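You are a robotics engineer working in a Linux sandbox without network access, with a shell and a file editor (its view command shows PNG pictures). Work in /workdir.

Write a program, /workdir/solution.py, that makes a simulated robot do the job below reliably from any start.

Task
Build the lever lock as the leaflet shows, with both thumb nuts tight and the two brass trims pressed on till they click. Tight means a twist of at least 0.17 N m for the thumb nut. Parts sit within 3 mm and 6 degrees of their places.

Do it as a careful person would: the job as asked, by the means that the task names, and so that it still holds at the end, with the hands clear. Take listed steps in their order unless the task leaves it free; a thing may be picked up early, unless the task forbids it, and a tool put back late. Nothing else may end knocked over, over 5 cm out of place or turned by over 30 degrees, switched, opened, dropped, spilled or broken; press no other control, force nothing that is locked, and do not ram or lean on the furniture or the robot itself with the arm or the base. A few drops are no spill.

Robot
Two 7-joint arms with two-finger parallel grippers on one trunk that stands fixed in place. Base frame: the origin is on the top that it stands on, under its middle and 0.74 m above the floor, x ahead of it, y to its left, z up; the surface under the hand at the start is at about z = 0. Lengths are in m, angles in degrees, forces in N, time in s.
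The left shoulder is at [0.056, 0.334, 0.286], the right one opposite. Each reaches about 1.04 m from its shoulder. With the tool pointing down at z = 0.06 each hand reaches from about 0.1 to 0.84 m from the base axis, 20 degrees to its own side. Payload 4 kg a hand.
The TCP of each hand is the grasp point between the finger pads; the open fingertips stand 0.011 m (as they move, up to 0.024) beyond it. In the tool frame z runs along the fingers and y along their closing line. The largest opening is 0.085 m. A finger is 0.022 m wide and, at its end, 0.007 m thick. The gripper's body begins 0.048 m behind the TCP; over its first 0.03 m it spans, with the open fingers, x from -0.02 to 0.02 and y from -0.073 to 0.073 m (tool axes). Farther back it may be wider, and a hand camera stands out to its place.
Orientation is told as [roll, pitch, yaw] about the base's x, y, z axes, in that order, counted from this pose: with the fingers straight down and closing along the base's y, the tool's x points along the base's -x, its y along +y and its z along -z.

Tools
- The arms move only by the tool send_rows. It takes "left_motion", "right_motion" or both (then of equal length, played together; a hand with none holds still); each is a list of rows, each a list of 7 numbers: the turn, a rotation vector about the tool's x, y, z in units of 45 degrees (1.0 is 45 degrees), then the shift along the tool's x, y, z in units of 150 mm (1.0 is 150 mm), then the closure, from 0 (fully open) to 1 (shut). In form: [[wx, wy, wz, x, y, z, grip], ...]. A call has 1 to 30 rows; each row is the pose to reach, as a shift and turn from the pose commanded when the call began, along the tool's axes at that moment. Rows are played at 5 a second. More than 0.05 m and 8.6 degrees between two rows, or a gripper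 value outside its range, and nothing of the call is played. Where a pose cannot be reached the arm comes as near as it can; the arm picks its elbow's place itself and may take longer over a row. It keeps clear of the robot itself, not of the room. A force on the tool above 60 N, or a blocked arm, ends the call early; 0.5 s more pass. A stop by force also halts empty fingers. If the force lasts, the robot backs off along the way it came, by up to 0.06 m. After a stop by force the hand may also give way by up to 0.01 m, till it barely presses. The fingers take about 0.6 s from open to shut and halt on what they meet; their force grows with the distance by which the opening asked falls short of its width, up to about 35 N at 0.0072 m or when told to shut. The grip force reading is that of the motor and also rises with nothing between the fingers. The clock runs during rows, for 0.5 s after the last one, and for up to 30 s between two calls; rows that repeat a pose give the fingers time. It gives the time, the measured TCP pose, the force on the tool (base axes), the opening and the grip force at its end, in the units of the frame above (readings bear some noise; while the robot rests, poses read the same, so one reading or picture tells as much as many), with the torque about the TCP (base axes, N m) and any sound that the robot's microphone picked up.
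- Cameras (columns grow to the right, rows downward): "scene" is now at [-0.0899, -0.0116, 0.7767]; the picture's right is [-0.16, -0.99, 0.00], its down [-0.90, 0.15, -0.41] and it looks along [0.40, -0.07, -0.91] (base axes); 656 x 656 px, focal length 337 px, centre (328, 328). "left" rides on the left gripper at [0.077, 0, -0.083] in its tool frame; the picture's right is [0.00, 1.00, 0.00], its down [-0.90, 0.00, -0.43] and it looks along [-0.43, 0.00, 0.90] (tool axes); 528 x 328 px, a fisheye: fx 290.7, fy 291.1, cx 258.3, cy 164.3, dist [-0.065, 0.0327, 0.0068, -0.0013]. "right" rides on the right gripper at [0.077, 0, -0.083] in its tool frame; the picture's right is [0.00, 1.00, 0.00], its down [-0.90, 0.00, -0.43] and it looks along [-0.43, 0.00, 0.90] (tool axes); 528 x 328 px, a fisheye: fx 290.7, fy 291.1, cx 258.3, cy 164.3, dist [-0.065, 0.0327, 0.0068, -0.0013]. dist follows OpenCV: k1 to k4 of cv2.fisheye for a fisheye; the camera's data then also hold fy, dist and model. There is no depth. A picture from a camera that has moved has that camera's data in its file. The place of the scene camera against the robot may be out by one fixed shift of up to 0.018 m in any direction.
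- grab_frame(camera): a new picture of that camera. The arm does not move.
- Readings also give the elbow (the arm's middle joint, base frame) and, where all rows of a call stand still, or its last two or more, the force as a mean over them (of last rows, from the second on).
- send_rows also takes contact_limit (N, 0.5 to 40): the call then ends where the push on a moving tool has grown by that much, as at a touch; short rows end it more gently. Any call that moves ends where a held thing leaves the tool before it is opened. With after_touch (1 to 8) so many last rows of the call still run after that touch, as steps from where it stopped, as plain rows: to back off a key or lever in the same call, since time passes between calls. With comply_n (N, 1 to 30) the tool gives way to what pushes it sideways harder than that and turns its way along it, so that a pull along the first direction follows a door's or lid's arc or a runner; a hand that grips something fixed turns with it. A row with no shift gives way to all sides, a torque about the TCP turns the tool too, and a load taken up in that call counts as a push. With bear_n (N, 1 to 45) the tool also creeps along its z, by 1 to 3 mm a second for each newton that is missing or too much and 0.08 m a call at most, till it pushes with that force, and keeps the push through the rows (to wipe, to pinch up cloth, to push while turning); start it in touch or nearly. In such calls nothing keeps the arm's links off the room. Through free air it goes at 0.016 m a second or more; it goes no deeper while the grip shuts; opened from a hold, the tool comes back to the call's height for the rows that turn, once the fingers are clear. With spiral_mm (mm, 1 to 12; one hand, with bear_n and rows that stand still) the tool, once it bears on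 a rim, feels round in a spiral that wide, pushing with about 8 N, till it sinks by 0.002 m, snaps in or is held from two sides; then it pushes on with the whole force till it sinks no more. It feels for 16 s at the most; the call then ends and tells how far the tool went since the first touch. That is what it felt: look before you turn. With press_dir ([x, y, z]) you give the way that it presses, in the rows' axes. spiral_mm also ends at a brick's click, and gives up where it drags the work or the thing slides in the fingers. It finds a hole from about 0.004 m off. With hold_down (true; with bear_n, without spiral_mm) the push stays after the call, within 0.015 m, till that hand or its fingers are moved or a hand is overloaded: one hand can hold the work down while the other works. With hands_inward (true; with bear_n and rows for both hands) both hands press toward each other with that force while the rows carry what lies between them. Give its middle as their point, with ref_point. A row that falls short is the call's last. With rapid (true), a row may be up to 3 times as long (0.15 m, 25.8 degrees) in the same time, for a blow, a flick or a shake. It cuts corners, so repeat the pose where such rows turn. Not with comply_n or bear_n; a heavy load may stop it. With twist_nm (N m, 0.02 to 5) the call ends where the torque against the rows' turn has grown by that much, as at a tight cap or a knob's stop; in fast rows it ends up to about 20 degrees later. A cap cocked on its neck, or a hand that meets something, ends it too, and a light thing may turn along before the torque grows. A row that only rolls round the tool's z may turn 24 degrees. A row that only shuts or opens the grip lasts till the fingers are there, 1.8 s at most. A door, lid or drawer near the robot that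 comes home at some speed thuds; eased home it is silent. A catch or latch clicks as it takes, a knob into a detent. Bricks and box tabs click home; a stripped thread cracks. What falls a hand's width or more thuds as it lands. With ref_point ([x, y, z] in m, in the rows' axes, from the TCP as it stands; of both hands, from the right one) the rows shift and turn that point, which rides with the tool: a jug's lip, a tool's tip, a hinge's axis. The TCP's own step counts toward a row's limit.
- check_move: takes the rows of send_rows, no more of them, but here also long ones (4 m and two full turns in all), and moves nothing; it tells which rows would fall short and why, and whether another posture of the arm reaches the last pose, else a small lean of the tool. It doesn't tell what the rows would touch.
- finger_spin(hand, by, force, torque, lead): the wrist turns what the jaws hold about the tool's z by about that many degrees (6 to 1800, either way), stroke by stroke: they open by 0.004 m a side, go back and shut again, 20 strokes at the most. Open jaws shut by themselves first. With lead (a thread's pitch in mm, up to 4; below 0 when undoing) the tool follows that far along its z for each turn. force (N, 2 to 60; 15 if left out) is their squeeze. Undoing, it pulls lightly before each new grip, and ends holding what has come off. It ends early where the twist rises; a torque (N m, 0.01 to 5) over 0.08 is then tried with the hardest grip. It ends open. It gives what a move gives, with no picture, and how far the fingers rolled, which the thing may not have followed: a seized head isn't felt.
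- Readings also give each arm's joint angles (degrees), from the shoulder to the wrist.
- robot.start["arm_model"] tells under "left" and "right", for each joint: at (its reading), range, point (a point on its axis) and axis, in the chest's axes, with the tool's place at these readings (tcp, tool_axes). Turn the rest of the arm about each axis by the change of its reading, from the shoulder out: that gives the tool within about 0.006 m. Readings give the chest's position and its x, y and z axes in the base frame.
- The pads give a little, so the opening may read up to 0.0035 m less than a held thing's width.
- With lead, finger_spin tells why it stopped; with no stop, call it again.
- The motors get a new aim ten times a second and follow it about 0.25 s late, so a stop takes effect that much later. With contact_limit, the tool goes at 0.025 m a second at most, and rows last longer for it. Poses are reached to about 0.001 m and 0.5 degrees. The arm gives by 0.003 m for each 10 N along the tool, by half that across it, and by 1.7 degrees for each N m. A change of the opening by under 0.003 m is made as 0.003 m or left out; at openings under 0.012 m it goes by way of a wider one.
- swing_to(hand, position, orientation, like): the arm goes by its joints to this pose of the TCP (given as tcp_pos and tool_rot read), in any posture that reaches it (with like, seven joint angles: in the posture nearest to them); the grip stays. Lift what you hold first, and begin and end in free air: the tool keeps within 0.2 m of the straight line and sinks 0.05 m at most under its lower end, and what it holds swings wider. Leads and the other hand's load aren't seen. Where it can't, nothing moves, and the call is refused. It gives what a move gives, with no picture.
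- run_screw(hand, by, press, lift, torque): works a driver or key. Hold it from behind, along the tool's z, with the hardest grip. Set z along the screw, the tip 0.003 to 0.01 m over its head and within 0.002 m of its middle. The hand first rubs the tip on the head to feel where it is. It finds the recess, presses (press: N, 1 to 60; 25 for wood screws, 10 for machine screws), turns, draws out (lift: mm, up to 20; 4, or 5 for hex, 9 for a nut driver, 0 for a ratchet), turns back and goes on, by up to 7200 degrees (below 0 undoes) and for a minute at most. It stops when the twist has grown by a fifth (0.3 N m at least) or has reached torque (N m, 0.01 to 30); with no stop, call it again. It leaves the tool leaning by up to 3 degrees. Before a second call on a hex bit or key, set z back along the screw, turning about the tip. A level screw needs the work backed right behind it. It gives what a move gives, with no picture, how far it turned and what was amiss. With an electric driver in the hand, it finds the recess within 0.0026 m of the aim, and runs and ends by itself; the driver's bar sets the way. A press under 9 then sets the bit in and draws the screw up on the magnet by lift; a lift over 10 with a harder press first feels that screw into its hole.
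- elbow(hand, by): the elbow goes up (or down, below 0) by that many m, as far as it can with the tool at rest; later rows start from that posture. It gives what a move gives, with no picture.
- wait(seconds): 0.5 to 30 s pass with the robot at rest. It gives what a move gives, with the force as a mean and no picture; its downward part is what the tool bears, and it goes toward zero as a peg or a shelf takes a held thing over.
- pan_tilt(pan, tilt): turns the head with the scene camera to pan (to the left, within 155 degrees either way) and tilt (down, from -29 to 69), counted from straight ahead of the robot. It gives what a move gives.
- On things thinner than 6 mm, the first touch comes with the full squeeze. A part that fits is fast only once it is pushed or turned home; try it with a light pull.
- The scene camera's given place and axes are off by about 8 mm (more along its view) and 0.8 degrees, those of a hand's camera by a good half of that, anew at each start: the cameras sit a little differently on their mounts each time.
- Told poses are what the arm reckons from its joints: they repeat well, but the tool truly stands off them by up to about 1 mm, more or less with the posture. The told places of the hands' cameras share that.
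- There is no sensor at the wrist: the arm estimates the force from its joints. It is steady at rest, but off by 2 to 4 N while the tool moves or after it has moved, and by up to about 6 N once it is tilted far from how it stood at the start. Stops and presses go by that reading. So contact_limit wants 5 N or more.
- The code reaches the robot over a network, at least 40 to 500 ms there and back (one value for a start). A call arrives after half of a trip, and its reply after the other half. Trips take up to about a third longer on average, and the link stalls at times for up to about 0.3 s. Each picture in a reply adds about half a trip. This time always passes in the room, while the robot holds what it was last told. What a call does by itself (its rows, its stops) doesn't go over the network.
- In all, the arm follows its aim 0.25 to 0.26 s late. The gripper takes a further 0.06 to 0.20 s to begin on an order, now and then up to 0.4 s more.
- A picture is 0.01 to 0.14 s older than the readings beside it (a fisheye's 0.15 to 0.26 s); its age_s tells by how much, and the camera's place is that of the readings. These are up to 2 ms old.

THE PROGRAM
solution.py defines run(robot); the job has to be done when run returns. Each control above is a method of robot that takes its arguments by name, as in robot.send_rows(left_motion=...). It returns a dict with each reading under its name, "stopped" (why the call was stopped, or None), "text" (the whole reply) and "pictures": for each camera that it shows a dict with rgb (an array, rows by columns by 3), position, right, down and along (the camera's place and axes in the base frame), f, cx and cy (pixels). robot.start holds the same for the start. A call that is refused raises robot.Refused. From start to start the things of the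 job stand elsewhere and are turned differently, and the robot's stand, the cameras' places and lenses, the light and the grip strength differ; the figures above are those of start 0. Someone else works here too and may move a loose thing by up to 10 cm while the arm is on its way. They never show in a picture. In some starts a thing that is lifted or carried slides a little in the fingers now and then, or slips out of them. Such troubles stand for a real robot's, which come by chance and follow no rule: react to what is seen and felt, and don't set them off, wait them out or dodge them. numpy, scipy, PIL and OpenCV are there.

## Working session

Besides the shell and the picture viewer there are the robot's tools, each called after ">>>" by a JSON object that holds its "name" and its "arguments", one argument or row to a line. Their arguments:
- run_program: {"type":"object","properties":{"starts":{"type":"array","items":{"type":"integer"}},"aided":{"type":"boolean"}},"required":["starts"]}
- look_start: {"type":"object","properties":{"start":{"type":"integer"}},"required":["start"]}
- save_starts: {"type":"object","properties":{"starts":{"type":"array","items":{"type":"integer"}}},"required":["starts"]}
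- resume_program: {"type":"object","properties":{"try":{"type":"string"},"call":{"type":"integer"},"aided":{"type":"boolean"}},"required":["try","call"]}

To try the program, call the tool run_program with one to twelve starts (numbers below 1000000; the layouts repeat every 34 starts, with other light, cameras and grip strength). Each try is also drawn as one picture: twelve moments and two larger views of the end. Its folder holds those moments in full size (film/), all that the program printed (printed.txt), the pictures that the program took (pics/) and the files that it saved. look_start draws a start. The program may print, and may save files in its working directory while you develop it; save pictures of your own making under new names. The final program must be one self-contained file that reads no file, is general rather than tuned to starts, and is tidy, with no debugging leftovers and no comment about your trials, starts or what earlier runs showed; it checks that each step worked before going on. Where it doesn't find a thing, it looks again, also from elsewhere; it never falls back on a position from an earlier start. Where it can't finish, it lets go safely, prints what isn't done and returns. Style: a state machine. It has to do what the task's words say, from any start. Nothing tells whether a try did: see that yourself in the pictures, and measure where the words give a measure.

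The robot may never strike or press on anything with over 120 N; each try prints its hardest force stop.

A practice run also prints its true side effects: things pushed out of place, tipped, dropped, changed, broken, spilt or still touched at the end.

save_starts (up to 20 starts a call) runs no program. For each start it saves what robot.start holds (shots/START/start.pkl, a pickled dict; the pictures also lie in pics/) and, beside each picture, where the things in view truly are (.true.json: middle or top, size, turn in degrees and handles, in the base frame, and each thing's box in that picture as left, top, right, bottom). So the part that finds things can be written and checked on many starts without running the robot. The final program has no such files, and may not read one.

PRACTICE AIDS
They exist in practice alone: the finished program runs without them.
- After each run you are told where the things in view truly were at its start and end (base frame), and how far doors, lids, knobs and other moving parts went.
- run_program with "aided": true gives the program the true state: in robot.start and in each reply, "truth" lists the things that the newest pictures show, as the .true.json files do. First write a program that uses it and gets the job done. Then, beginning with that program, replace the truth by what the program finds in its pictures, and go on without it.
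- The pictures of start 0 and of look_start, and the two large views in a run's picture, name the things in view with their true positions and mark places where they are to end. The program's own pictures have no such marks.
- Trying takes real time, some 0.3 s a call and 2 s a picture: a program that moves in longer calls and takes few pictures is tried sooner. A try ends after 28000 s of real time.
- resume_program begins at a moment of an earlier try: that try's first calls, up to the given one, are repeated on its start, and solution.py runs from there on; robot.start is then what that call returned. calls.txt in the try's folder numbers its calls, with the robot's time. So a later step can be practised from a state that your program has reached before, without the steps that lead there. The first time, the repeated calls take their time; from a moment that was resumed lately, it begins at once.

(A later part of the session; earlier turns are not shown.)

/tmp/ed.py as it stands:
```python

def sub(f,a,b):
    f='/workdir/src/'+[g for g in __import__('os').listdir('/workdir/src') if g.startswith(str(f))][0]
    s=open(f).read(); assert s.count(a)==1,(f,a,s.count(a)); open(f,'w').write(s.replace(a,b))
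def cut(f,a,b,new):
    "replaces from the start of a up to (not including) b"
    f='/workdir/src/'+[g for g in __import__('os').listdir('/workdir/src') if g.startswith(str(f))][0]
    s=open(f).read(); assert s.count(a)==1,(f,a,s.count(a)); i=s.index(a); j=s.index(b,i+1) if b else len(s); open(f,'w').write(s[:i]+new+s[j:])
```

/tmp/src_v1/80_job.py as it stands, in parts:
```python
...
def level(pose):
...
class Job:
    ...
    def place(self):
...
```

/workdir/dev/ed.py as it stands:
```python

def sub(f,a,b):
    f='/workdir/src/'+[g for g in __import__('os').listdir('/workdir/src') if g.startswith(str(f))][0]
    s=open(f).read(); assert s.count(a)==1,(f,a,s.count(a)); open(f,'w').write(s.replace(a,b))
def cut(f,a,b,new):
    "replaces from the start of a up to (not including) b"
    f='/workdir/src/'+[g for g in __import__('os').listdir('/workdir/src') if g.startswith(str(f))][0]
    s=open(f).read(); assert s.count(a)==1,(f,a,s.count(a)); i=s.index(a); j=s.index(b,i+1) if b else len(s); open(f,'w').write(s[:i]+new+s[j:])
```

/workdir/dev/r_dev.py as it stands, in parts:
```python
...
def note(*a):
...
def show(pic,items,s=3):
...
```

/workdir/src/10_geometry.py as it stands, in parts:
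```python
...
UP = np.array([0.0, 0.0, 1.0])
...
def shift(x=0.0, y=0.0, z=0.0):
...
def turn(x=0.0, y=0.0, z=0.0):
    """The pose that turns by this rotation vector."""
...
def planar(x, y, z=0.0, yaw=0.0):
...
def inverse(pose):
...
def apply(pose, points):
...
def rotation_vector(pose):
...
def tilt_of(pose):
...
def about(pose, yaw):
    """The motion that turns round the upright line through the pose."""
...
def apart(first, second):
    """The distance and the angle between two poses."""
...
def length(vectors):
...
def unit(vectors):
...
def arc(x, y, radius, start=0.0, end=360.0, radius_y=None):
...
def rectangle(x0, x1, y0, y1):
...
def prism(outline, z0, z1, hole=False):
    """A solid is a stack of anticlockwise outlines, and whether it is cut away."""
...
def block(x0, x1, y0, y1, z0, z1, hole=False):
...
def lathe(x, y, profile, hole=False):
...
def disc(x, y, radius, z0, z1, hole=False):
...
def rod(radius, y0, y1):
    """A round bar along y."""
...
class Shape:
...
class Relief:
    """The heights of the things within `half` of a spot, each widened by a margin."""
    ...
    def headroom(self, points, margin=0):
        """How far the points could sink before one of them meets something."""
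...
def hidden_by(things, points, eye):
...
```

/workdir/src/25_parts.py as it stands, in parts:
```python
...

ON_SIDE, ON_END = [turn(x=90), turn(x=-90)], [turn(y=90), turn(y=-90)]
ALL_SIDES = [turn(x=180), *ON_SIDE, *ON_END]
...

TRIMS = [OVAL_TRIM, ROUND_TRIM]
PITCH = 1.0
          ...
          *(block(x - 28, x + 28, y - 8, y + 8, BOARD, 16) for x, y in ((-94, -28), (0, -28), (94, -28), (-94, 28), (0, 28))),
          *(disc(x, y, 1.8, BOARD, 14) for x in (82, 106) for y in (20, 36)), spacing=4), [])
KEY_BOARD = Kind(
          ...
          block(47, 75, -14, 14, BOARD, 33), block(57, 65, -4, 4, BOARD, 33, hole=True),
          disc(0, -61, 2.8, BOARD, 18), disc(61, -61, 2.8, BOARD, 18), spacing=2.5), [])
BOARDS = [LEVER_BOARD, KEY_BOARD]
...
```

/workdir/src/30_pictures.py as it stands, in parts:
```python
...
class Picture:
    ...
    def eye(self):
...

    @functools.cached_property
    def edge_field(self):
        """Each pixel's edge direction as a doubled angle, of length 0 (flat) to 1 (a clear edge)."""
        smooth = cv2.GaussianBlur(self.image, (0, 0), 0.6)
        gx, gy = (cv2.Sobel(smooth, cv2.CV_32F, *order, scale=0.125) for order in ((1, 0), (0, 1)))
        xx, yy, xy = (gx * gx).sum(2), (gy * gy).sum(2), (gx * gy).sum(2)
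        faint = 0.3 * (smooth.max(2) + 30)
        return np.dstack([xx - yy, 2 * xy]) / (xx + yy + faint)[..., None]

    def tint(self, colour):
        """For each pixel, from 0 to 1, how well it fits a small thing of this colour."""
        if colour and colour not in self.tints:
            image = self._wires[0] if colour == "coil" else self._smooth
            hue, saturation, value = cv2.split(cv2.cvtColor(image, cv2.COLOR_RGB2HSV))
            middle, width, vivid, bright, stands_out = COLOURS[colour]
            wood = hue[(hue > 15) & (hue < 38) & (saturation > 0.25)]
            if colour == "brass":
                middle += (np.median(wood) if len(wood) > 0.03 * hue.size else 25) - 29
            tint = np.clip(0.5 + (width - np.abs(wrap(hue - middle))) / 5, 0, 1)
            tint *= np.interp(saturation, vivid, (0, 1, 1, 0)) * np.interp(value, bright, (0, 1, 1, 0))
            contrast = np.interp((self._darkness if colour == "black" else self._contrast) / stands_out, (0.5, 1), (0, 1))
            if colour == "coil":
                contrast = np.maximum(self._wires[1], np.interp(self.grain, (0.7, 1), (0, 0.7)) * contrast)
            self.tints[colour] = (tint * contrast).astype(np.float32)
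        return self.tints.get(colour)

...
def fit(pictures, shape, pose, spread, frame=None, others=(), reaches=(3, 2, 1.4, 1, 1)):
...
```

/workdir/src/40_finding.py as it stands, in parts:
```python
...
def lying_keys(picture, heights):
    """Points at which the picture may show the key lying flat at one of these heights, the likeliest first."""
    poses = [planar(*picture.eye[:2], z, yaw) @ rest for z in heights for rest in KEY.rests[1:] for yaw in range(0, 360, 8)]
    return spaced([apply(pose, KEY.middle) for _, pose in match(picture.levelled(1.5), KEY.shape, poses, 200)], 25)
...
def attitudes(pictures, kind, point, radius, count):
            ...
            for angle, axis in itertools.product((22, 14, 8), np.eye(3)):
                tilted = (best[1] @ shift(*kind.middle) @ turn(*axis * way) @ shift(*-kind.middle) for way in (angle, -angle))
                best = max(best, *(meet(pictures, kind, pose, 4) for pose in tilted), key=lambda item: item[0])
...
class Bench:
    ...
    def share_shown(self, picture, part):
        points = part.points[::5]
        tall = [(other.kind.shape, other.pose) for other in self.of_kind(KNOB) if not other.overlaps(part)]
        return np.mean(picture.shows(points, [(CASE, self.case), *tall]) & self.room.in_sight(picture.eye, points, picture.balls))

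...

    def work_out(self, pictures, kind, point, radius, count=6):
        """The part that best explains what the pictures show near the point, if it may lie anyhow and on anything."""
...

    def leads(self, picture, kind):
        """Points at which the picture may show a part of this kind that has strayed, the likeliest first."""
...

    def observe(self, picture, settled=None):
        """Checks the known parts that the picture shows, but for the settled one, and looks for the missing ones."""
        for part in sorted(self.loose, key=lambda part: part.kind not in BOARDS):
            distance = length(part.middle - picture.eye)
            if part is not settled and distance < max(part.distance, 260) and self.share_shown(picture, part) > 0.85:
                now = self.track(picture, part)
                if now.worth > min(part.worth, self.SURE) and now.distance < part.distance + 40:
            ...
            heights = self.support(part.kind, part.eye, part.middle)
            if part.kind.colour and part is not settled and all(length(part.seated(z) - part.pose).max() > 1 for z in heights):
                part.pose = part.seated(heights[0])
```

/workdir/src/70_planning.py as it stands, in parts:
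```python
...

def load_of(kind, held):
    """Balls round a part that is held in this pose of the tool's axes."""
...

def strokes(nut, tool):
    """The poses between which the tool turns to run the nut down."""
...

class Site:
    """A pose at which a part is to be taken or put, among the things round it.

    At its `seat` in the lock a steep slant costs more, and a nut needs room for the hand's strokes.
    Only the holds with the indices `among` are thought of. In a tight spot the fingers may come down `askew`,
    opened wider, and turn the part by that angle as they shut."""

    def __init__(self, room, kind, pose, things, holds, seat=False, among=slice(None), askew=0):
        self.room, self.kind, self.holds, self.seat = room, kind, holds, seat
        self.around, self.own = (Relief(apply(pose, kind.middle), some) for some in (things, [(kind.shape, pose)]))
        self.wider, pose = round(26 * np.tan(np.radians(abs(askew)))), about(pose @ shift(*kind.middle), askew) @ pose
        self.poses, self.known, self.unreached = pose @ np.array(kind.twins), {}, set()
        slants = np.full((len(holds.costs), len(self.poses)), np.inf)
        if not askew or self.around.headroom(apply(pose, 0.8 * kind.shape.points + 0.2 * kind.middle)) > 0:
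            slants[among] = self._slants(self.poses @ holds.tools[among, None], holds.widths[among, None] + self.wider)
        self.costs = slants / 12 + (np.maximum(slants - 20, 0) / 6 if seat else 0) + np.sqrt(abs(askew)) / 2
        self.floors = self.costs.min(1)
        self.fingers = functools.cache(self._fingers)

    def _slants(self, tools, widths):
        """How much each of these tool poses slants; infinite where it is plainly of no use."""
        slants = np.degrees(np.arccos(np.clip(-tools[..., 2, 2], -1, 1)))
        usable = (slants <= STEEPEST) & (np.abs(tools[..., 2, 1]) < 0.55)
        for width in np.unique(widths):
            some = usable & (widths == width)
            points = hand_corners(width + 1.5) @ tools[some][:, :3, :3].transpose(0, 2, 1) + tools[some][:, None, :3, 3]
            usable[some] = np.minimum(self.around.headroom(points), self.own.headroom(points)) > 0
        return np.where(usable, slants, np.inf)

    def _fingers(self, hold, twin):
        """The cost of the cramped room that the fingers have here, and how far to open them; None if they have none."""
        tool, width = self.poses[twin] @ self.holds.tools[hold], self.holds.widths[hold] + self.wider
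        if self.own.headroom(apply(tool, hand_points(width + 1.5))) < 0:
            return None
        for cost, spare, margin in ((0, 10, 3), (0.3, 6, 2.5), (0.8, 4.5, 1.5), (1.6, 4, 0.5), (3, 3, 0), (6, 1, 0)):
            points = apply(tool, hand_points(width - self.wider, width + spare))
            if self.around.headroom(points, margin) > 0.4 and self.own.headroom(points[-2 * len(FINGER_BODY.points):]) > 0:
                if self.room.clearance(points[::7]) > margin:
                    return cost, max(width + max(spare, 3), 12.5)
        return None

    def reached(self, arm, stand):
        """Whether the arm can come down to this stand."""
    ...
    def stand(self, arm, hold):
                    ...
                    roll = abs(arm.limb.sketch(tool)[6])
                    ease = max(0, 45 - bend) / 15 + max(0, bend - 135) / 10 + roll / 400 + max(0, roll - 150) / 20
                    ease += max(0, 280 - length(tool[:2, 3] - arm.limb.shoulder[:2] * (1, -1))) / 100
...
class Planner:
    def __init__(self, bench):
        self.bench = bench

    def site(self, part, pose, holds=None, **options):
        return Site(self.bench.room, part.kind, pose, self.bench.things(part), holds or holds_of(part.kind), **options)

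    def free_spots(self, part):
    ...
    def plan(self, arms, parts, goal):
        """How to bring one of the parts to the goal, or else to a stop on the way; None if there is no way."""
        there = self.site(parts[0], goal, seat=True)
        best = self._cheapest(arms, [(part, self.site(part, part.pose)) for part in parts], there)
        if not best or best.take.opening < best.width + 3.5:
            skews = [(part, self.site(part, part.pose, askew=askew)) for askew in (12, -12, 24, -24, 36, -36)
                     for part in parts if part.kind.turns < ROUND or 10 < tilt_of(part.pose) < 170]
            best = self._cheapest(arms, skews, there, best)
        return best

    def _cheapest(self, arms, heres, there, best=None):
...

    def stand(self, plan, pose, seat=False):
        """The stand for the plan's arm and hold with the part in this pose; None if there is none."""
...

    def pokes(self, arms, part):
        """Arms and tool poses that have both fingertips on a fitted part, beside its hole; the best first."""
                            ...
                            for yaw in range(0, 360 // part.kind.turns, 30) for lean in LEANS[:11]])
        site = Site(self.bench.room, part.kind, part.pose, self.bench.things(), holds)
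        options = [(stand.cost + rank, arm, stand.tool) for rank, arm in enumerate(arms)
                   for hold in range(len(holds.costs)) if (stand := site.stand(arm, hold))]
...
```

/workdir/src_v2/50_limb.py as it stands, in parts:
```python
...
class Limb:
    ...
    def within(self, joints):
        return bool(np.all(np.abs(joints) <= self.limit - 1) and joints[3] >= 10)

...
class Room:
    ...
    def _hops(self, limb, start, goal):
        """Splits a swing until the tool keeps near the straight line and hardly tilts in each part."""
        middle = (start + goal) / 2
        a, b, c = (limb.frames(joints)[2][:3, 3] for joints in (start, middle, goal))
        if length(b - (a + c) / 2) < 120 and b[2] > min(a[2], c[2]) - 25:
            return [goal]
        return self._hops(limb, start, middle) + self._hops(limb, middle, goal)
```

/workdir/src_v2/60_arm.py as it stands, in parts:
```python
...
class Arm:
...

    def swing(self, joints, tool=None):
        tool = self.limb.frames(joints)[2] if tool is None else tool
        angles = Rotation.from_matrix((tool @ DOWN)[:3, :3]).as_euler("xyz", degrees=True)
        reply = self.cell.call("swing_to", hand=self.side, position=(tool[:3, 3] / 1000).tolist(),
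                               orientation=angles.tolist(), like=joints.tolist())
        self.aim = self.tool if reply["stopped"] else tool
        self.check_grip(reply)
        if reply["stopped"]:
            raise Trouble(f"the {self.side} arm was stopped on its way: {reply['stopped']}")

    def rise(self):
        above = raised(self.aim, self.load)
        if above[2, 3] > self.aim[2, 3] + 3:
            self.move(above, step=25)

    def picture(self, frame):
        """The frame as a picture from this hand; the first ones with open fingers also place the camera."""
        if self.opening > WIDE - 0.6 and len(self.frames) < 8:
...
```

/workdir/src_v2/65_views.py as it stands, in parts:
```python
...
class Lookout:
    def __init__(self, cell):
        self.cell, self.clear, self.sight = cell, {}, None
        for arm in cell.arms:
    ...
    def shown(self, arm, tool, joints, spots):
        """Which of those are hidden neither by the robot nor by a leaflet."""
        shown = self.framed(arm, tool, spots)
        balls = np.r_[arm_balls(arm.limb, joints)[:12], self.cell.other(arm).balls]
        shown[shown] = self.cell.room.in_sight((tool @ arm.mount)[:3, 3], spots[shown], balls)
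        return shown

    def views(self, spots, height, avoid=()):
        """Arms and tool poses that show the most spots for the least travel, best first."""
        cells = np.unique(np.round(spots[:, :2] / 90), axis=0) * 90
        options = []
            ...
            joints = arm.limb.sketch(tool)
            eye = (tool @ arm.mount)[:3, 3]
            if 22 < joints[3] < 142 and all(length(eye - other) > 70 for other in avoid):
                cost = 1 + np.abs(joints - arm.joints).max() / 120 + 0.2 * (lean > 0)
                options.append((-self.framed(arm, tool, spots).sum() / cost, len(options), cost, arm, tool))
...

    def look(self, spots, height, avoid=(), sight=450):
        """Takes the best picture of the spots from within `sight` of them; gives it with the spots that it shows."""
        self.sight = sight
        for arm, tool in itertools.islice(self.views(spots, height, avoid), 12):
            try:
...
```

```bash
cd /workdir && cat > dev/e1.py <<'E'
exec(open('/workdir/dev/ed.py').read())
# ---- parts
cut(25,'ON_SIDE, ON_END =','TRIMS = [','''UPRIGHT, OVER = [np.eye(4)], [turn(x=180)]
ON_SIDE, ON_END = [turn(x=90), turn(x=-90)], [turn(y=90), turn(y=-90)]

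# A point that the pads must cover, how far past it they may reach, their closing direction (None for along z)
# and the part's width there.
Grip = collections.namedtuple("Grip", "point depth yaw width cost", defaults=[0.0])


class Kind:
    """A kind of part.

    `twins` are the turns that leave the part looking the same. `rests` are its attitudes on the bench, the usual
    one first; after a fall it may lie on any of its `sides`, and may then be taken by the `rescue` grips too.
    `drop` is how far over its seat it is let go, where the fingers cannot follow it down; if it meets something
    more than `slack` above that, it has not gone in."""

    def __init__(self, name, colour, shape, grips=(), rescue=(), turns=1, flip=None,
                 rests=UPRIGHT, sides=OVER + ON_SIDE + ON_END, drop=0.0, slack=1.5):
        self.name, self.colour, self.shape, self.grips, self.rescue = name, colour, shape, grips, rescue
        self.turns, self.drop, self.slack = turns, drop, slack
        self.middle = (shape.points.min(0) + shape.points.max(0)) / 2
        self.radius = float(length(shape.points - self.middle).max())
        self.twins = [turn(z=360 / turns * k) for k in range(turns)]
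        if flip:
            self.twins += [self.turned(*flip) @ twin for twin in self.twins]
        self.rests, self.sides = [self.resting(attitude) for attitude in rests], []
        for side in (*rests, *sides):
            if all((old @ twin)[2, :3] @ side[2, :3] < 0.9 for old in self.sides for twin in self.twins):
                self.sides.append(side)

    def turned(self, x=0.0, y=0.0, z=0.0):
        """The turn by this rotation vector round the part's middle."""
        return shift(*self.middle) @ turn(x, y, z) @ shift(*-self.middle)

    def resting(self, attitude):
        """The pose in this attitude with the middle over the origin and the lowest point at z = 0."""
        x, y, _ = apply(attitude, self.middle)
        return shift(-x, -y, -apply(attitude, self.shape.points)[:, 2].min()) @ attitude

    def tilt(self, pose):
        """How far the part in this pose leans from upright."""
        return min(tilt_of(pose @ twin) for twin in self.twins)


def lever(name, notch, gate):
    outline = np.r_[[(-50.9, 12.9), (-50.9, -12.9), (-25, -12.9), (-19, notch), (-9, notch), (-3.5, -12.9), (0, -12.9)],
                    arc(0, 0, 12, -70, 70), [(0, 12.9)]]
    window = [(-40, -4.3), (-32, -4.3), (-32, gate - 2), (-25, gate - 2), (-25, -4.3), (-17, -4.3),
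              (-17, 4.3), (-25, 4.3), (-25, gate + 2), (-32, gate + 2), (-32, 4.3), (-40, 4.3)]
    shape = Shape(prism(outline, 0, LEVER), disc(0, 0, 3.95, 0, LEVER, hole=True), prism(window, 0, LEVER, hole=True))
    rescue = [*(Grip((x, 0, 2), 5, 90, 26, 0.5) for x in (-48, -36, -24, -2)), Grip((-19.5, 0, 2), 5, 0, 63, 2),
              *(Grip((x, y, 2), 8, None, LEVER, 1) for x, y in ((-46, 0), (7, 0), (-30, 8), (-30, -8), (-8, 8), (-8, -6)))]
    return Kind(f"{name} lever", name, shape, [Grip((-36, 0, LEVER), 7, 90, 26)], rescue,
                sides=OVER + ON_SIDE, drop=2.5, slack=1.2)


LEVER = 4.0
ROUND = 24
LEVERS = [lever("red", -11.2, 1.4), lever("blue", -8.1, -2.05), lever("yellow", -10.1, 0.4),
          lever("green", -11.8, 2.25), lever("purple", -8.8, -0.75)]
SPRING = Kind(
    "spring", "coil", Shape(disc(0, 0, 6.4, -16, 16), pose=shift(z=6.4) @ turn(y=90)),
    [Grip((x, 0, 6.4), 5.6, 90, 12.8, abs(x) / 8) for x in (0, 2, -2, 10, -10)] + [Grip((0, 0, 6.4), 5.4, 0, 32, 3)],
    turns=2, sides=ON_END, drop=3, slack=2.5)
LATCH = Kind(
    "latch bolt", "brass",
    Shape(prism([(-63.4, 9.9), (-51.1, -9.9), (-30.4, -9.9), (-30.4, 9.9)], 0, 17.9),
          block(-30.4, 53.9, -3.9, 3.9, 0, 15.8), block(53.9, 61.9, -17.7, 9.8, 0, 15.8)),
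    [Grip((x, 0, 15.8), 13.8, 90, 8, abs(x + 4) / 20) for x in (-6, 8, 22)] + [Grip((-40, 0, 17.9), 15, 90, 19.8, 4)],
    [Grip((x, 0, 8), 7, yaw, width, abs(x + 4) / 20) for x in (-16, -4, 12, 28, 40) for yaw, width in ((90, 8), (None, 15.8))],
    sides=OVER + ON_SIDE)
SNIB = Kind(
    "snib", "orange",
    Shape(block(-16.8, -2.7, -8.9, 8.9, 0, 20), block(-2.7, 2.7, -5, 5, 0, 20), block(2.7, 11.1, -10.8, 10.8, 0, 20)),
    [Grip((-2.85, 0, 20), 16, 0, 28), Grip((6, 0, 20), 16, 90, 21.6, 3)],
    [Grip((-2.85, 0, 10), 7, 0, 28), Grip((6, 0, 10), 7, 90, 21.6), Grip((-11, 0, 10), 5, 90, 17.8, 1),
     Grip((-2.85, 0, 10), 7, None, 20)], flip=(180, 0, 0))
FOLLOWER = Kind(
    "follower", "black",
    Shape(disc(0, 0, 10.9, 0, 22), block(-4.5, 4.5, -4.5, 4.5, 0, 22, hole=True),
          prism(apply(turn(z=114), np.c_[rectangle(10.3, 31, -3.45, 3.45), np.zeros(4)])[:, :2], 6.4, 16.2)),
    [Grip((0, 0, 22), 16, yaw, 21.8, abs(yaw - 24) / 40) for yaw in (24, 4, 44, -16, 64)],
    [*(Grip((0, 0, 11), 7, yaw, 21.8) for yaw in (24, -16, 64)), Grip((0, 0, 11), 7, None, 22, 1),
     *(Grip((0, 0, z), 4, yaw, 21.8, 1) for z in (1.5, 20.5) for yaw in (92, 114, 136))])
DEAD_BOLT = Kind(
    "dead bolt", "steel",
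    Shape(block(-87, -54, -13.9, 13.9, 0, 17.6), block(-54, 12.2, -12, 12, 0, 3.8), disc(0, 0, 3.85, 0, 3.8, hole=True),
          block(-37.9, -33.2, -2.8, 2.8, 3.8, 24.8)),
    [Grip((x, 0, 17.6), 14.6, 90, 28, cost) for x, cost in ((-56, 0), (-70, 1), (-85, 2))]
    + [Grip((-35.5, 0, 24.8), 12, yaw, 5, 4) for yaw in (0, 90)],
    [Grip((x, 0, 9), 7, yaw, width) for x in (-62, -78) for yaw, width in ((90, 28), (None, 17.6))], sides=OVER + ON_SIDE)
SLEEVE = Kind(
    "sleeve", "white", Shape(*ring(0, 0, 3.5, 7.15, 0, 24.7)),
    [Grip((0, 0, 24.7), 16.7, 90, 14.3), Grip((0, 0, 16), 5, 90, 14.3, 1.5)], [Grip((0, 0, 12.3), 5, None, 24.7, 2)],
    turns=ROUND, flip=(180, 0, 0), rests=UPRIGHT + ON_END[:1], drop=10, slack=4)
BARREL = Kind(
    "key barrel", "brass",
    Shape(prism(np.r_[arc(0, 0, 8.9, -75.4, 255.4), arc(0, 0, 4, 235.8, -55.8)], 0, 22)),
    [Grip((0, 0, 22), 16, yaw, 17.8, abs(yaw) / 40) for yaw in (0, 20, -20, 40, -40)],
    [*(Grip((0, 0, 14), 6, yaw, 17.8) for yaw in range(0, 180, 20)), Grip((0, 0, 11), 6, None, 22, 2)], flip=(0, 180, 0))
HANDLE = block(-36, 5.2, 5.2, 19, PLATE, 16.5)
COVER = Kind(
    "clear plate", None,
    Shape(block(-79.4, 79.4, -59.4, 59.4, 0, PLATE), block(-76.4, 76.4, -56.4, 56.4, PLATE - 0.01, PLATE, hole=True),
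          HANDLE, *ring(*SPINDLE, 17.4, 19.7, PLATE, 4.5),
          prism(arc(-22, -38.1, 14.5, radius_y=19.55), PLATE, 4.5),
          prism(arc(-22, -38.1, 12.55, radius_y=17.6), PLATE, 4.5, hole=True),
          disc(*SPINDLE, 6.85, PLATE - 0.01, PLATE, hole=True),
          *(disc(x, y, 3.46, PLATE - 0.01, PLATE, hole=True) for x, y in STUDS), spacing=2, opaque=Shape(HANDLE)),
    [Grip((-6, 12.1, 16.5), 11.5, 90, 13.8), Grip((-15.4, 12.1, 16.5), 11.5, 0, 41.2, 2)], sides=())
NUT = Kind(
    "thumb nut", "brass", Shape(disc(0, 0, 7, 0, 3), disc(0, 0, 11.6, 3, 13), disc(0, 0, 3.2, 0, 13, hole=True)),
    [Grip((0, 0, 13), 10.5, 90, 23.4)], [Grip((0, 0, 8), 6, 90, 23.4), Grip((0, 0, 6.5), 6, None, 13, 1)],
    turns=ROUND, slack=9)
ROUND_TRIM = Kind(
    "round trim", "brass", Shape(*ring(0, 0, 6.8, 16.4, 0, 7.7)),
    [Grip((0, 0, 7.7), 6.7, 90, 33)], [Grip((0, 0, 3.8), 5, 90, 33), Grip((10, 0, 3.8), 6, None, 7.7, 1)],
    turns=ROUND, sides=ON_SIDE, slack=3)
OVAL_TRIM = Kind(
    "oval trim", "brass",
    Shape(prism(arc(0, -4.05, 12, radius_y=17), 0, 7.7), prism(keyhole(4.45, 2.8, 13.9), 0, 7.7, hole=True)),
    [Grip((0, -4.05, 7.7), 6.7, 0, 24), Grip((0, -4.05, 7.7), 6.7, 90, 34, 3)],
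    [Grip((0, -4.05, 3.8), 5, yaw, width, 1) for yaw, width in ((0, 24), (90, 34), (None, 7.7))], sides=ON_END, slack=3)
KEY = Kind(
    "key", None,
    Shape(prism(arc(0, 59.1, 15.8, radius_y=12.7), -2.4, 2.4), prism(arc(0, 61.7, 8, radius_y=5.7), -2.4, 2.4, hole=True),
          rod(3.4, 0, 46.6), prism([(-3.4, 4.6), (-3.4, 18.6), (-12.3, 18.6), (-12.3, 14.5), (-10.3, 14), (-10.3, 12),
                                    (-13.3, 11.5), (-13.3, 9), (-11.5, 8.5), (-11.5, 4.6)], -1.6, 1.6),
          pose=turn(z=90) @ turn(x=90)),
    [Grip((0, 0, 54), 6, 0, 4.8), Grip((0, 0, 59.1), 5, 90, 31.6, 3)], [Grip((0, 0, 33), 4, 90, 6.8)],
    rests=ON_END, sides=(), slack=4)
KNOB_SPINDLE = Shape(block(-3.5, 3.5, -3.5, 3.5, 0, 34.6), spacing=0.6)
KNOB_HEAD = Shape(lathe(0, 0, [(10, 34.6), (10, 37.5), (6.3, 39), (6.3, 46.8), (13.5, 49.8), (17.2, 53.8), (18.1, 58.8),
                               (17, 63.8), (14, 66.8), (9, 68)]))
KNOB = Kind(
    "knob", "white", Shape(*KNOB_SPINDLE.solids, *KNOB_HEAD.solids),
    [Grip((0, 0, 58.8), 8.8, yaw, 36, abs(yaw - 45) / 60) for yaw in range(0, 90, 15)] + [Grip((0, 0, 22), 5, 90, 7, 2)],
    turns=4, rests=[np.eye(4), turn(y=76), turn(y=180)], sides=(), slack=4)

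''')
sub(25,'spacing=4), [])','spacing=4))'); sub(25,'spacing=2.5), [])','spacing=2.5))')
# ---- finding
sub(40,'for rest in KEY.rests[1:]','for rest in KEY.rests')
sub(40,'(best[1] @ shift(*kind.middle) @ turn(*axis * way) @ shift(*-kind.middle) for way','(best[1] @ kind.turned(*axis * way) for way')
cut(40,'    def work_out(','    def leads','''    def work_out(self, pictures, kind, point, radius, count=6, without=None):
        """The part that best explains what the pictures show near the point, if it may lie anyhow and on anything."""
        things = self.lock() + [(part.kind.shape, part.pose) for part in self.loose
                                if part.worth > self.SURE and not part.strayed and part is not without]
        relief, found = Relief(point, things), []

        def weigh(pose, at_rest):
            for spread in [[2, 2, 0.3, 0, 0, 4]] if at_rest else [[3, 3, 3, 6, 6, 6]] * 2:
                pose = fit(pictures, kind.shape, pose, spread, shift(*apply(pose, kind.middle)), things)
            if kind is SPRING:
                pose = pose @ kind.turned(x=-np.degrees(np.arctan2(pose[2, 1], pose[2, 2])))
            part = Part(kind, pose, 0.06 * at_rest - 0.04 * (kind.tilt(pose) > 140), pictures[-1].eye, strayed=True)
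            sunk, gap = np.mean(relief.headroom(part.points[:, None]) < -2), relief.headroom(part.points, 1.5)
            part.worth += np.mean([likeness(picture, kind, pose, things) for picture in pictures])
            part.worth -= 0.8 * sunk + np.clip(0.015 * (gap - 2), 0, 0.25) + np.mean(~self.ours(part.points))
            found.append(part)

        def weigh_both(plain, tilted):
            weigh(tilted, False)
            for pose in (plain, found[-1].pose):
                weigh(meet(pictures[:1], kind, settled(kind, pose, relief), 6)[1], True)

        for poses in attitudes(pictures, kind, point, radius, count):
            weigh_both(*poses)
        if kind is KEY:
            weigh_both(*[max(found, key=lambda part: part.worth).pose @ turn(z=180)] * 2)
        return max(found, key=lambda part: part.worth)

    def sits(self, pictures, kind, place):
        """The pose, in the case's axes, in which the pictures show the part in its place; None if they do not."""
        others, found = self.lock(), []
        for picture in pictures:
            case, _ = see_case(picture, self.case, 0, [(kind.shape, self.case @ place)], self.assembly())
            pose = fit([picture], kind.shape, case @ place, [1.5, 1.5, 0.5, 0.5, 0.5, 3], others=others)
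            worth = agreement(picture, kind.shape, pose, others) + likeness(picture, kind, pose, others)
            note("sits", worth, (inverse(case @ place) @ pose)[:3, 3], rotation_vector(inverse(case @ place) @ pose))
            show(picture, [(self.assembly(), case), (kind.shape, pose)])
            found.append((worth, level(inverse(case) @ pose, place[2, 3])))
        worth, pose = max(found, key=lambda item: item[0])
        least = 1.15 if kind in (*LEVERS, *TRIMS, COVER) else 0.75
        return pose if worth > least and np.all(apart(pose, place) < (2.6, 5)) else None

''')
sub(40,'''        tall = [(other.kind.shape, other.pose) for other in self.of_kind(KNOB) if not other.overlaps(part)]
''','''        tall = [(other.kind.shape, other.pose) for other in self.of_kind(KEY, KNOB) if other is not part]
''')
sub(40,'''            if part is not settled and distance < max(part.distance, 260) and self.share_shown(picture, part) > 0.85:
''','''            steady = part is settled or part.strayed
            if not steady and distance < max(part.distance, 260) and self.share_shown(picture, part) > 0.85:
''')
sub(40,'''            if part.kind.colour and part is not settled and all(length(part.seated(z) - part.pose).max() > 1 for z in heights):
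''','''            steady = part is settled or part.strayed or part.kind in BOARDS
            if not steady and all(length(part.seated(z) - part.pose).max() > 1 for z in heights):
''')
sub(40,'def observe(self, picture, settled=None):','def observe(self, picture, known=None):')
s=open('/workdir/src/40_finding.py').read().replace('part is settled','part is known').replace('but for the settled one','but for the `known` one'); open('/workdir/src/40_finding.py','w').write(s)
# ---- limb, arm
sub(50,'''        middle = (start + goal) / 2
        a, b, c = (limb.frames(joints)[2][:3, 3] for joints in (start, middle, goal))
        if length(b - (a + c) / 2) < 120 and b[2] > min(a[2], c[2]) - 25:
            return [goal]
''','''        a, b, c = (limb.frames(joints)[2][:3, 3] for joints in np.linspace(start, goal, 3))
        if length(b - (a + c) / 2) < 120 and b[2] > min(a[2], c[2]) - 25:
            return [goal]
        middle = max((start + (goal - start) * share for share in (0.5, 0.35, 0.65)), key=lambda joints: min(abs(joints[5]), 14))
''')
sub(50,'''        return bool(np.all(np.abs(joints) <= self.limit - 1) and joints[3] >= 10)''','''        return bool(np.all(np.abs(joints) <= self.limit - 1) and joints[3] >= 10 and abs(joints[5]) >= 8)''')
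sub(50,'''until the tool keeps near the straight line and hardly tilts in each part."""''','''until the tool keeps near the straight line in each part, but not where the wrist is straight."""''')
sub(60,'''        reply = self.cell.call("swing_to", hand=self.side, position=(tool[:3, 3] / 1000).tolist(),
                               orientation=angles.tolist(), like=joints.tolist())
        self.aim = self.tool if reply["stopped"] else tool
        self.check_grip(reply)
        if reply["stopped"]:
            raise Trouble(f"the {self.side} arm was stopped on its way: {reply['stopped']}")
''','''        try:
            reply = self.cell.call("swing_to", hand=self.side, position=(tool[:3, 3] / 1000).tolist(),
                                   orientation=angles.tolist(), like=joints.tolist())
        except NoWay:
            if np.abs(joints - self.joints).max() > 25:
                raise
            stopped = self.move(tool, step=15, contact_limit=15)
        else:
            stopped = reply["stopped"]
            self.aim = self.tool if stopped else tool
            self.check_grip(reply)
        if stopped or length(self.tool[:3, 3] - tool[:3, 3]) > 15:
            raise Trouble(f"the {self.side} arm was stopped on its way")
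''')
sub(60,'''    def swing(self, joints, tool=None):
''','''    def swing(self, joints, tool=None):
        """Goes by the joints to this posture; a short swing that is refused is made in rows."""
''')
# ---- views
sub(65,'self.cell, self.clear, self.sight = cell, {}, None','self.cell, self.clear, self.sight, self.screens = cell, {}, None, ()')
sub(65,'''hidden neither by the robot nor by a leaflet."""''','''hidden neither by the robot nor by a leaflet or the screens."""''')
sub(65,'''        shown[shown] = self.cell.room.in_sight((tool @ arm.mount)[:3, 3], spots[shown], balls)
''','''        eye = (tool @ arm.mount)[:3, 3]
        shown[shown] = self.cell.room.in_sight(eye, spots[shown], balls) & ~hidden_by(self.screens, spots[shown], eye)
''')
sub(65,'cells = np.unique(np.round(spots[:, :2] / 90), axis=0) * 90','cells = np.unique(np.round((spots - spots.mean(0))[:, :2] / 90), axis=0) * 90 + spots.mean(0)[:2]')
sub(65,'avoid=(), sight=450):','avoid=(), sight=450, screens=()):')
sub(65,'        self.sight = sight\n','        self.sight, self.screens = sight, screens\n')
# ---- planning
cut(70,'@functools.cache\ndef holds_of','def load_of','''@functools.cache
def holds_of(kind, rescue=False):
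    """All ways to hold the part; those that have less of it between the pads cost more."""
    rows = []
    for grip, side, lean in itertools.product([*kind.grips, *kind.rescue * rescue], (-90, 90)[:1 + kind.turns % 2], LEANS):
        closing = turn(y=90) if grip.yaw is None else turn(z=grip.yaw)
        tool = shift(*grip.point) @ closing @ tool_at((0, 0, 0), side, lean)
        for (rank, share), across in itertools.product(enumerate((1, 0.78, 0.57, 0.42, 0.25)), (0, 4, -4, 7.5, -7.5)):
            if grip.depth * share > 2:
                rows.append((tool @ shift(across, 0, grip.depth * share - tip_depth(grip.width)), grip.width,
                             grip.cost + 0.6 * rank + abs(across) / 5 + 4 * (kind is KNOB and lean < -10)))
    return holds_from(rows)


def way_out(tool):
    """The steepest direction in which the pads slide off what they hold."""
    return unit(UP - tool[:3, 1] * tool[2, 1])


def swung(start, end, most=180.0):
    """The shortest turn from one direction toward another, by `most` degrees at the most."""
    return turn(*unit(np.cross(start, end)) * np.clip(np.degrees(np.arccos(np.clip(start @ end, -1, 1))), 0, max(most, 0)))


''')
cut(70,'class Site:','    def reached','''class Site:
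    """A pose at which a part is to be taken or put, among the things round it.

    At its `seat` in the lock a steep slant costs more, and a nut needs room for the hand's strokes.
    Only the holds with the indices `among` are thought of. In a tight spot the fingers may come down `askew`,
    opened wider, and turn the part by that angle as they shut. Their closing line may slope by the sine `roll`.
    Tool poses near the `failed` ones cost more."""

    def __init__(self, room, kind, pose, things, holds, failed, seat=False, among=slice(None), askew=0, roll=0.6):
        self.room, self.kind, self.pose, self.holds, self.failed, self.seat = room, kind, pose, holds, failed, seat
        self.around, self.owns = Relief(apply(pose, kind.middle), things), {}
        self.wider, pose = round(26 * np.tan(np.radians(abs(askew)))), about(pose @ shift(*kind.middle), askew) @ pose
        self.poses, self.known, self.unreached = pose @ np.array(kind.twins), {}, set()
        slants = np.full((len(holds.costs), len(self.poses)), np.inf)
        if not askew or self.around.headroom(apply(pose, 0.8 * kind.shape.points + 0.2 * kind.middle)) > 0:
            slants[among] = self._slants(self.poses @ holds.tools[among, None], holds.widths[among, None] + self.wider, roll)
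        self.costs = slants / 12 + (np.maximum(slants - 20, 0) / 6 if seat else 0) + np.sqrt(abs(askew)) / 2
        self.floors = self.costs.min(1)
        self.fingers = functools.cache(self._fingers)

    def _own_room(self, points, way=UP):
        """How far the points could go on against this direction before one of them meets the part itself."""
        key = tuple(np.round(way * 30))
        if key not in self.owns:
            frame = shift(z=300) @ swung(way, UP) @ shift(*-apply(self.pose, self.kind.middle))
            self.owns[key] = frame, Relief(frame[:3, 3] * 0, [(self.kind.shape, frame @ self.pose)])
        frame, relief = self.owns[key]
        return relief.headroom(apply(frame, points))

    def _slants(self, tools, widths, roll):
        """How much each of these tool poses slants, the closing line's slope counted in; infinite where it is of no use."""
        slants, slopes = np.degrees(np.arccos(np.clip(-tools[..., 2, 2], -1, 1))), np.abs(tools[..., 2, 1])
        usable = (slants <= STEEPEST) & (slopes < roll)
        for width in np.unique(widths):
            some = usable & (widths == width)
            points = hand_corners(width + 1.5) @ tools[some][:, :3, :3].transpose(0, 2, 1) + tools[some][:, None, :3, 3]
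            usable[some] = (self.around.headroom(points) > 0) & ((self._own_room(points) > 0) | (slopes[some] > 0.03))
        return np.where(usable, slants + 20 * slopes, np.inf)

    def _fingers(self, hold, twin):
        """The cost of the cramped room that the fingers have here, and how far to open them; None if they have none."""
        tool, width = self.poses[twin] @ self.holds.tools[hold], self.holds.widths[hold] + self.wider
        way = way_out(tool)
        if self._own_room(apply(tool, hand_points(width + 1.5)), way) < 0:
            return None
        for cost, spare, margin in ((0, 10, 3), (0.3, 6, 2.5), (0.8, 4.5, 1.5), (1.6, 4, 0.5), (3, 3, 0), (6, 1, 0)):
            points = apply(tool, hand_points(width - self.wider, width + spare))
            swept = points + np.arange(0, 61 if way[2] < 0.999 else 1, 10)[:, None, None] * way
            if self.around.headroom(swept, margin).min() > 0.4 and self._own_room(points[-2 * len(FINGER_BODY.points):], way) > 0:
                if self.room.clearance(points[::7]) > margin:
                    cost += sum(3 for old in self.failed if np.all(apart(old, tool) < (8, 12)))
                    return cost, max(width + max(spare, 3), 12.5)
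        return None

''')
sub(70,'roll / 400 + max(0, roll - 150) / 20','roll / 400 + max(0, roll - 150) / 8')
sub(70,'''        self.bench = bench

    def site(self, part, pose, holds=None, **options):
        return Site(self.bench.room, part.kind, pose, self.bench.things(part), holds or holds_of(part.kind), **options)
''','''        self.bench, self.failed = bench, []

    def site(self, part, pose, holds=None, **options):
        return Site(self.bench.room, part.kind, pose, self.bench.things(part), holds or holds_of(part.kind), self.failed, **options)
''')
sub(70,'''        there = self.site(parts[0], goal, seat=True)
        best = self._cheapest(arms, [(part, self.site(part, part.pose)) for part in parts], there)
''','''        first = parts[0]
        if first.strayed and first.kind not in (KEY, KNOB) and first.kind.tilt(first.pose) > 12:
            return self.rescue(arms, first)
        there = self.site(first, goal, seat=True)
        best = self._cheapest(arms, [(part, self.site(part, part.pose)) for part in parts], there)
''')
sub(70,'''            best = self._cheapest(arms, skews, there, best)
        return best
''','''            best = self._cheapest(arms, skews, there, best)
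        return best or self.rescue(arms, first)
''')
cut(70,'    def stand(self, plan','    def pokes','''    def stand(self, plan, pose, **options):
        """The stand for the plan's arm and hold with the part in this pose; None if there is none."""
        holds = holds_from([(inverse(plan.held), plan.width, 0)])
        return self.site(plan.part, pose, holds, **options).stand(plan.arm, 0)

    def rescue(self, arms, part):
        """How to take a part that lies badly and to let it go at a free spot, as near to upright as can be; or None."""
        holds, takes = holds_of(part.kind, rescue=True), []
        slants = np.degrees(np.arccos(np.clip((holds.tools[:, :3, 2] @ -good_rests(part.kind)[:, 2, :3].T).max(1), -1, 1)))
        costs = holds.costs + slants / 12 + np.maximum(slants - 50, 0) / 5 + 3 * np.abs(holds.tools[:, 2, 1])
        for askew in (0, 15, -15, 30, -30):
            here, limit = self.site(part, part.pose, holds, askew=askew), min((take.cost for take in takes), default=np.inf)
            for hold in np.argsort(costs + here.floors):
                if costs[hold] + here.floors[hold] >= limit + 1:
                    break
                for arm in arms:
                    if take := here.stand(arm, hold):
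                        limit = min(limit, costs[hold] + take.cost)
                        takes.append(Plan(costs[hold] + take.cost, part, arm, inverse(holds.tools[hold]), holds.widths[hold],
                                          take, None, False))
        return next(filter(None, map(self.way_down, sorted(takes, key=lambda take: take.cost)[:6])), None)

    def way_down(self, plan):
        """The plan changed so that it lets the held part go on the bench, tilted if need be; None if that cannot be done."""
        kind, pointing = plan.part.kind, plan.held[2, :3]
        rest = min(good_rests(kind), key=lambda rest: rest[2, :3] @ pointing)
        pointing, spots = rest[:3, :3] @ pointing, self.free_spots(plan.part)[:8]
        for slant, fall in (55, 6), (45, 6), (55, 15), (45, 15), (35, 15), (20, 40):
            pose = kind.resting(swung(pointing, -UP, np.degrees(np.arccos(np.clip(-pointing[2], -1, 1))) - slant) @ rest)
            lift = max(0.0, 0.6 - apply(pose @ inverse(plan.held), hand_points(plan.width, plan.width + 10))[:, 2].min())
            for spot in spots if lift < fall else []:
                stands = [self.stand(plan, planar(*spot[:2], lift, yaw) @ pose, roll=0.85) for yaw in range(0, 360, 45)]
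                if any(stands):
                    return plan._replace(put=min(filter(None, stands), key=lambda stand: stand.cost), final=False)
        return None

''')
sub(70,'def strokes(','''def good_rests(kind):
    """The attitudes on the bench from which a part is easily taken to its place."""
    return np.array([rest @ twin for rest in kind.rests[:None if kind in (KEY, KNOB) else 1] for twin in kind.twins])


def strokes(''')
sub(70,'''        site = Site(self.bench.room, part.kind, part.pose, self.bench.things(), holds)
        options = [(stand.cost + rank, arm, stand.tool) for rank''','''        site = self.site(part, part.pose, holds)
        options = [(stand.cost + rank - tilt_of(stand.tool) / 4, arm, stand.tool) for rank''')
E
python dev/e1.py && grep -n "planner.stand\|seat=True" src/80_job.py
```

```text
154:        again = self.planner.stand(self.plan, part.pose)
206:        put = self.planner.stand(self.plan, self.seat(self.bench.case), seat=True)
240:            put = self.planner.stand(self.plan, self.seat(self.bench.case), seat=True)
```

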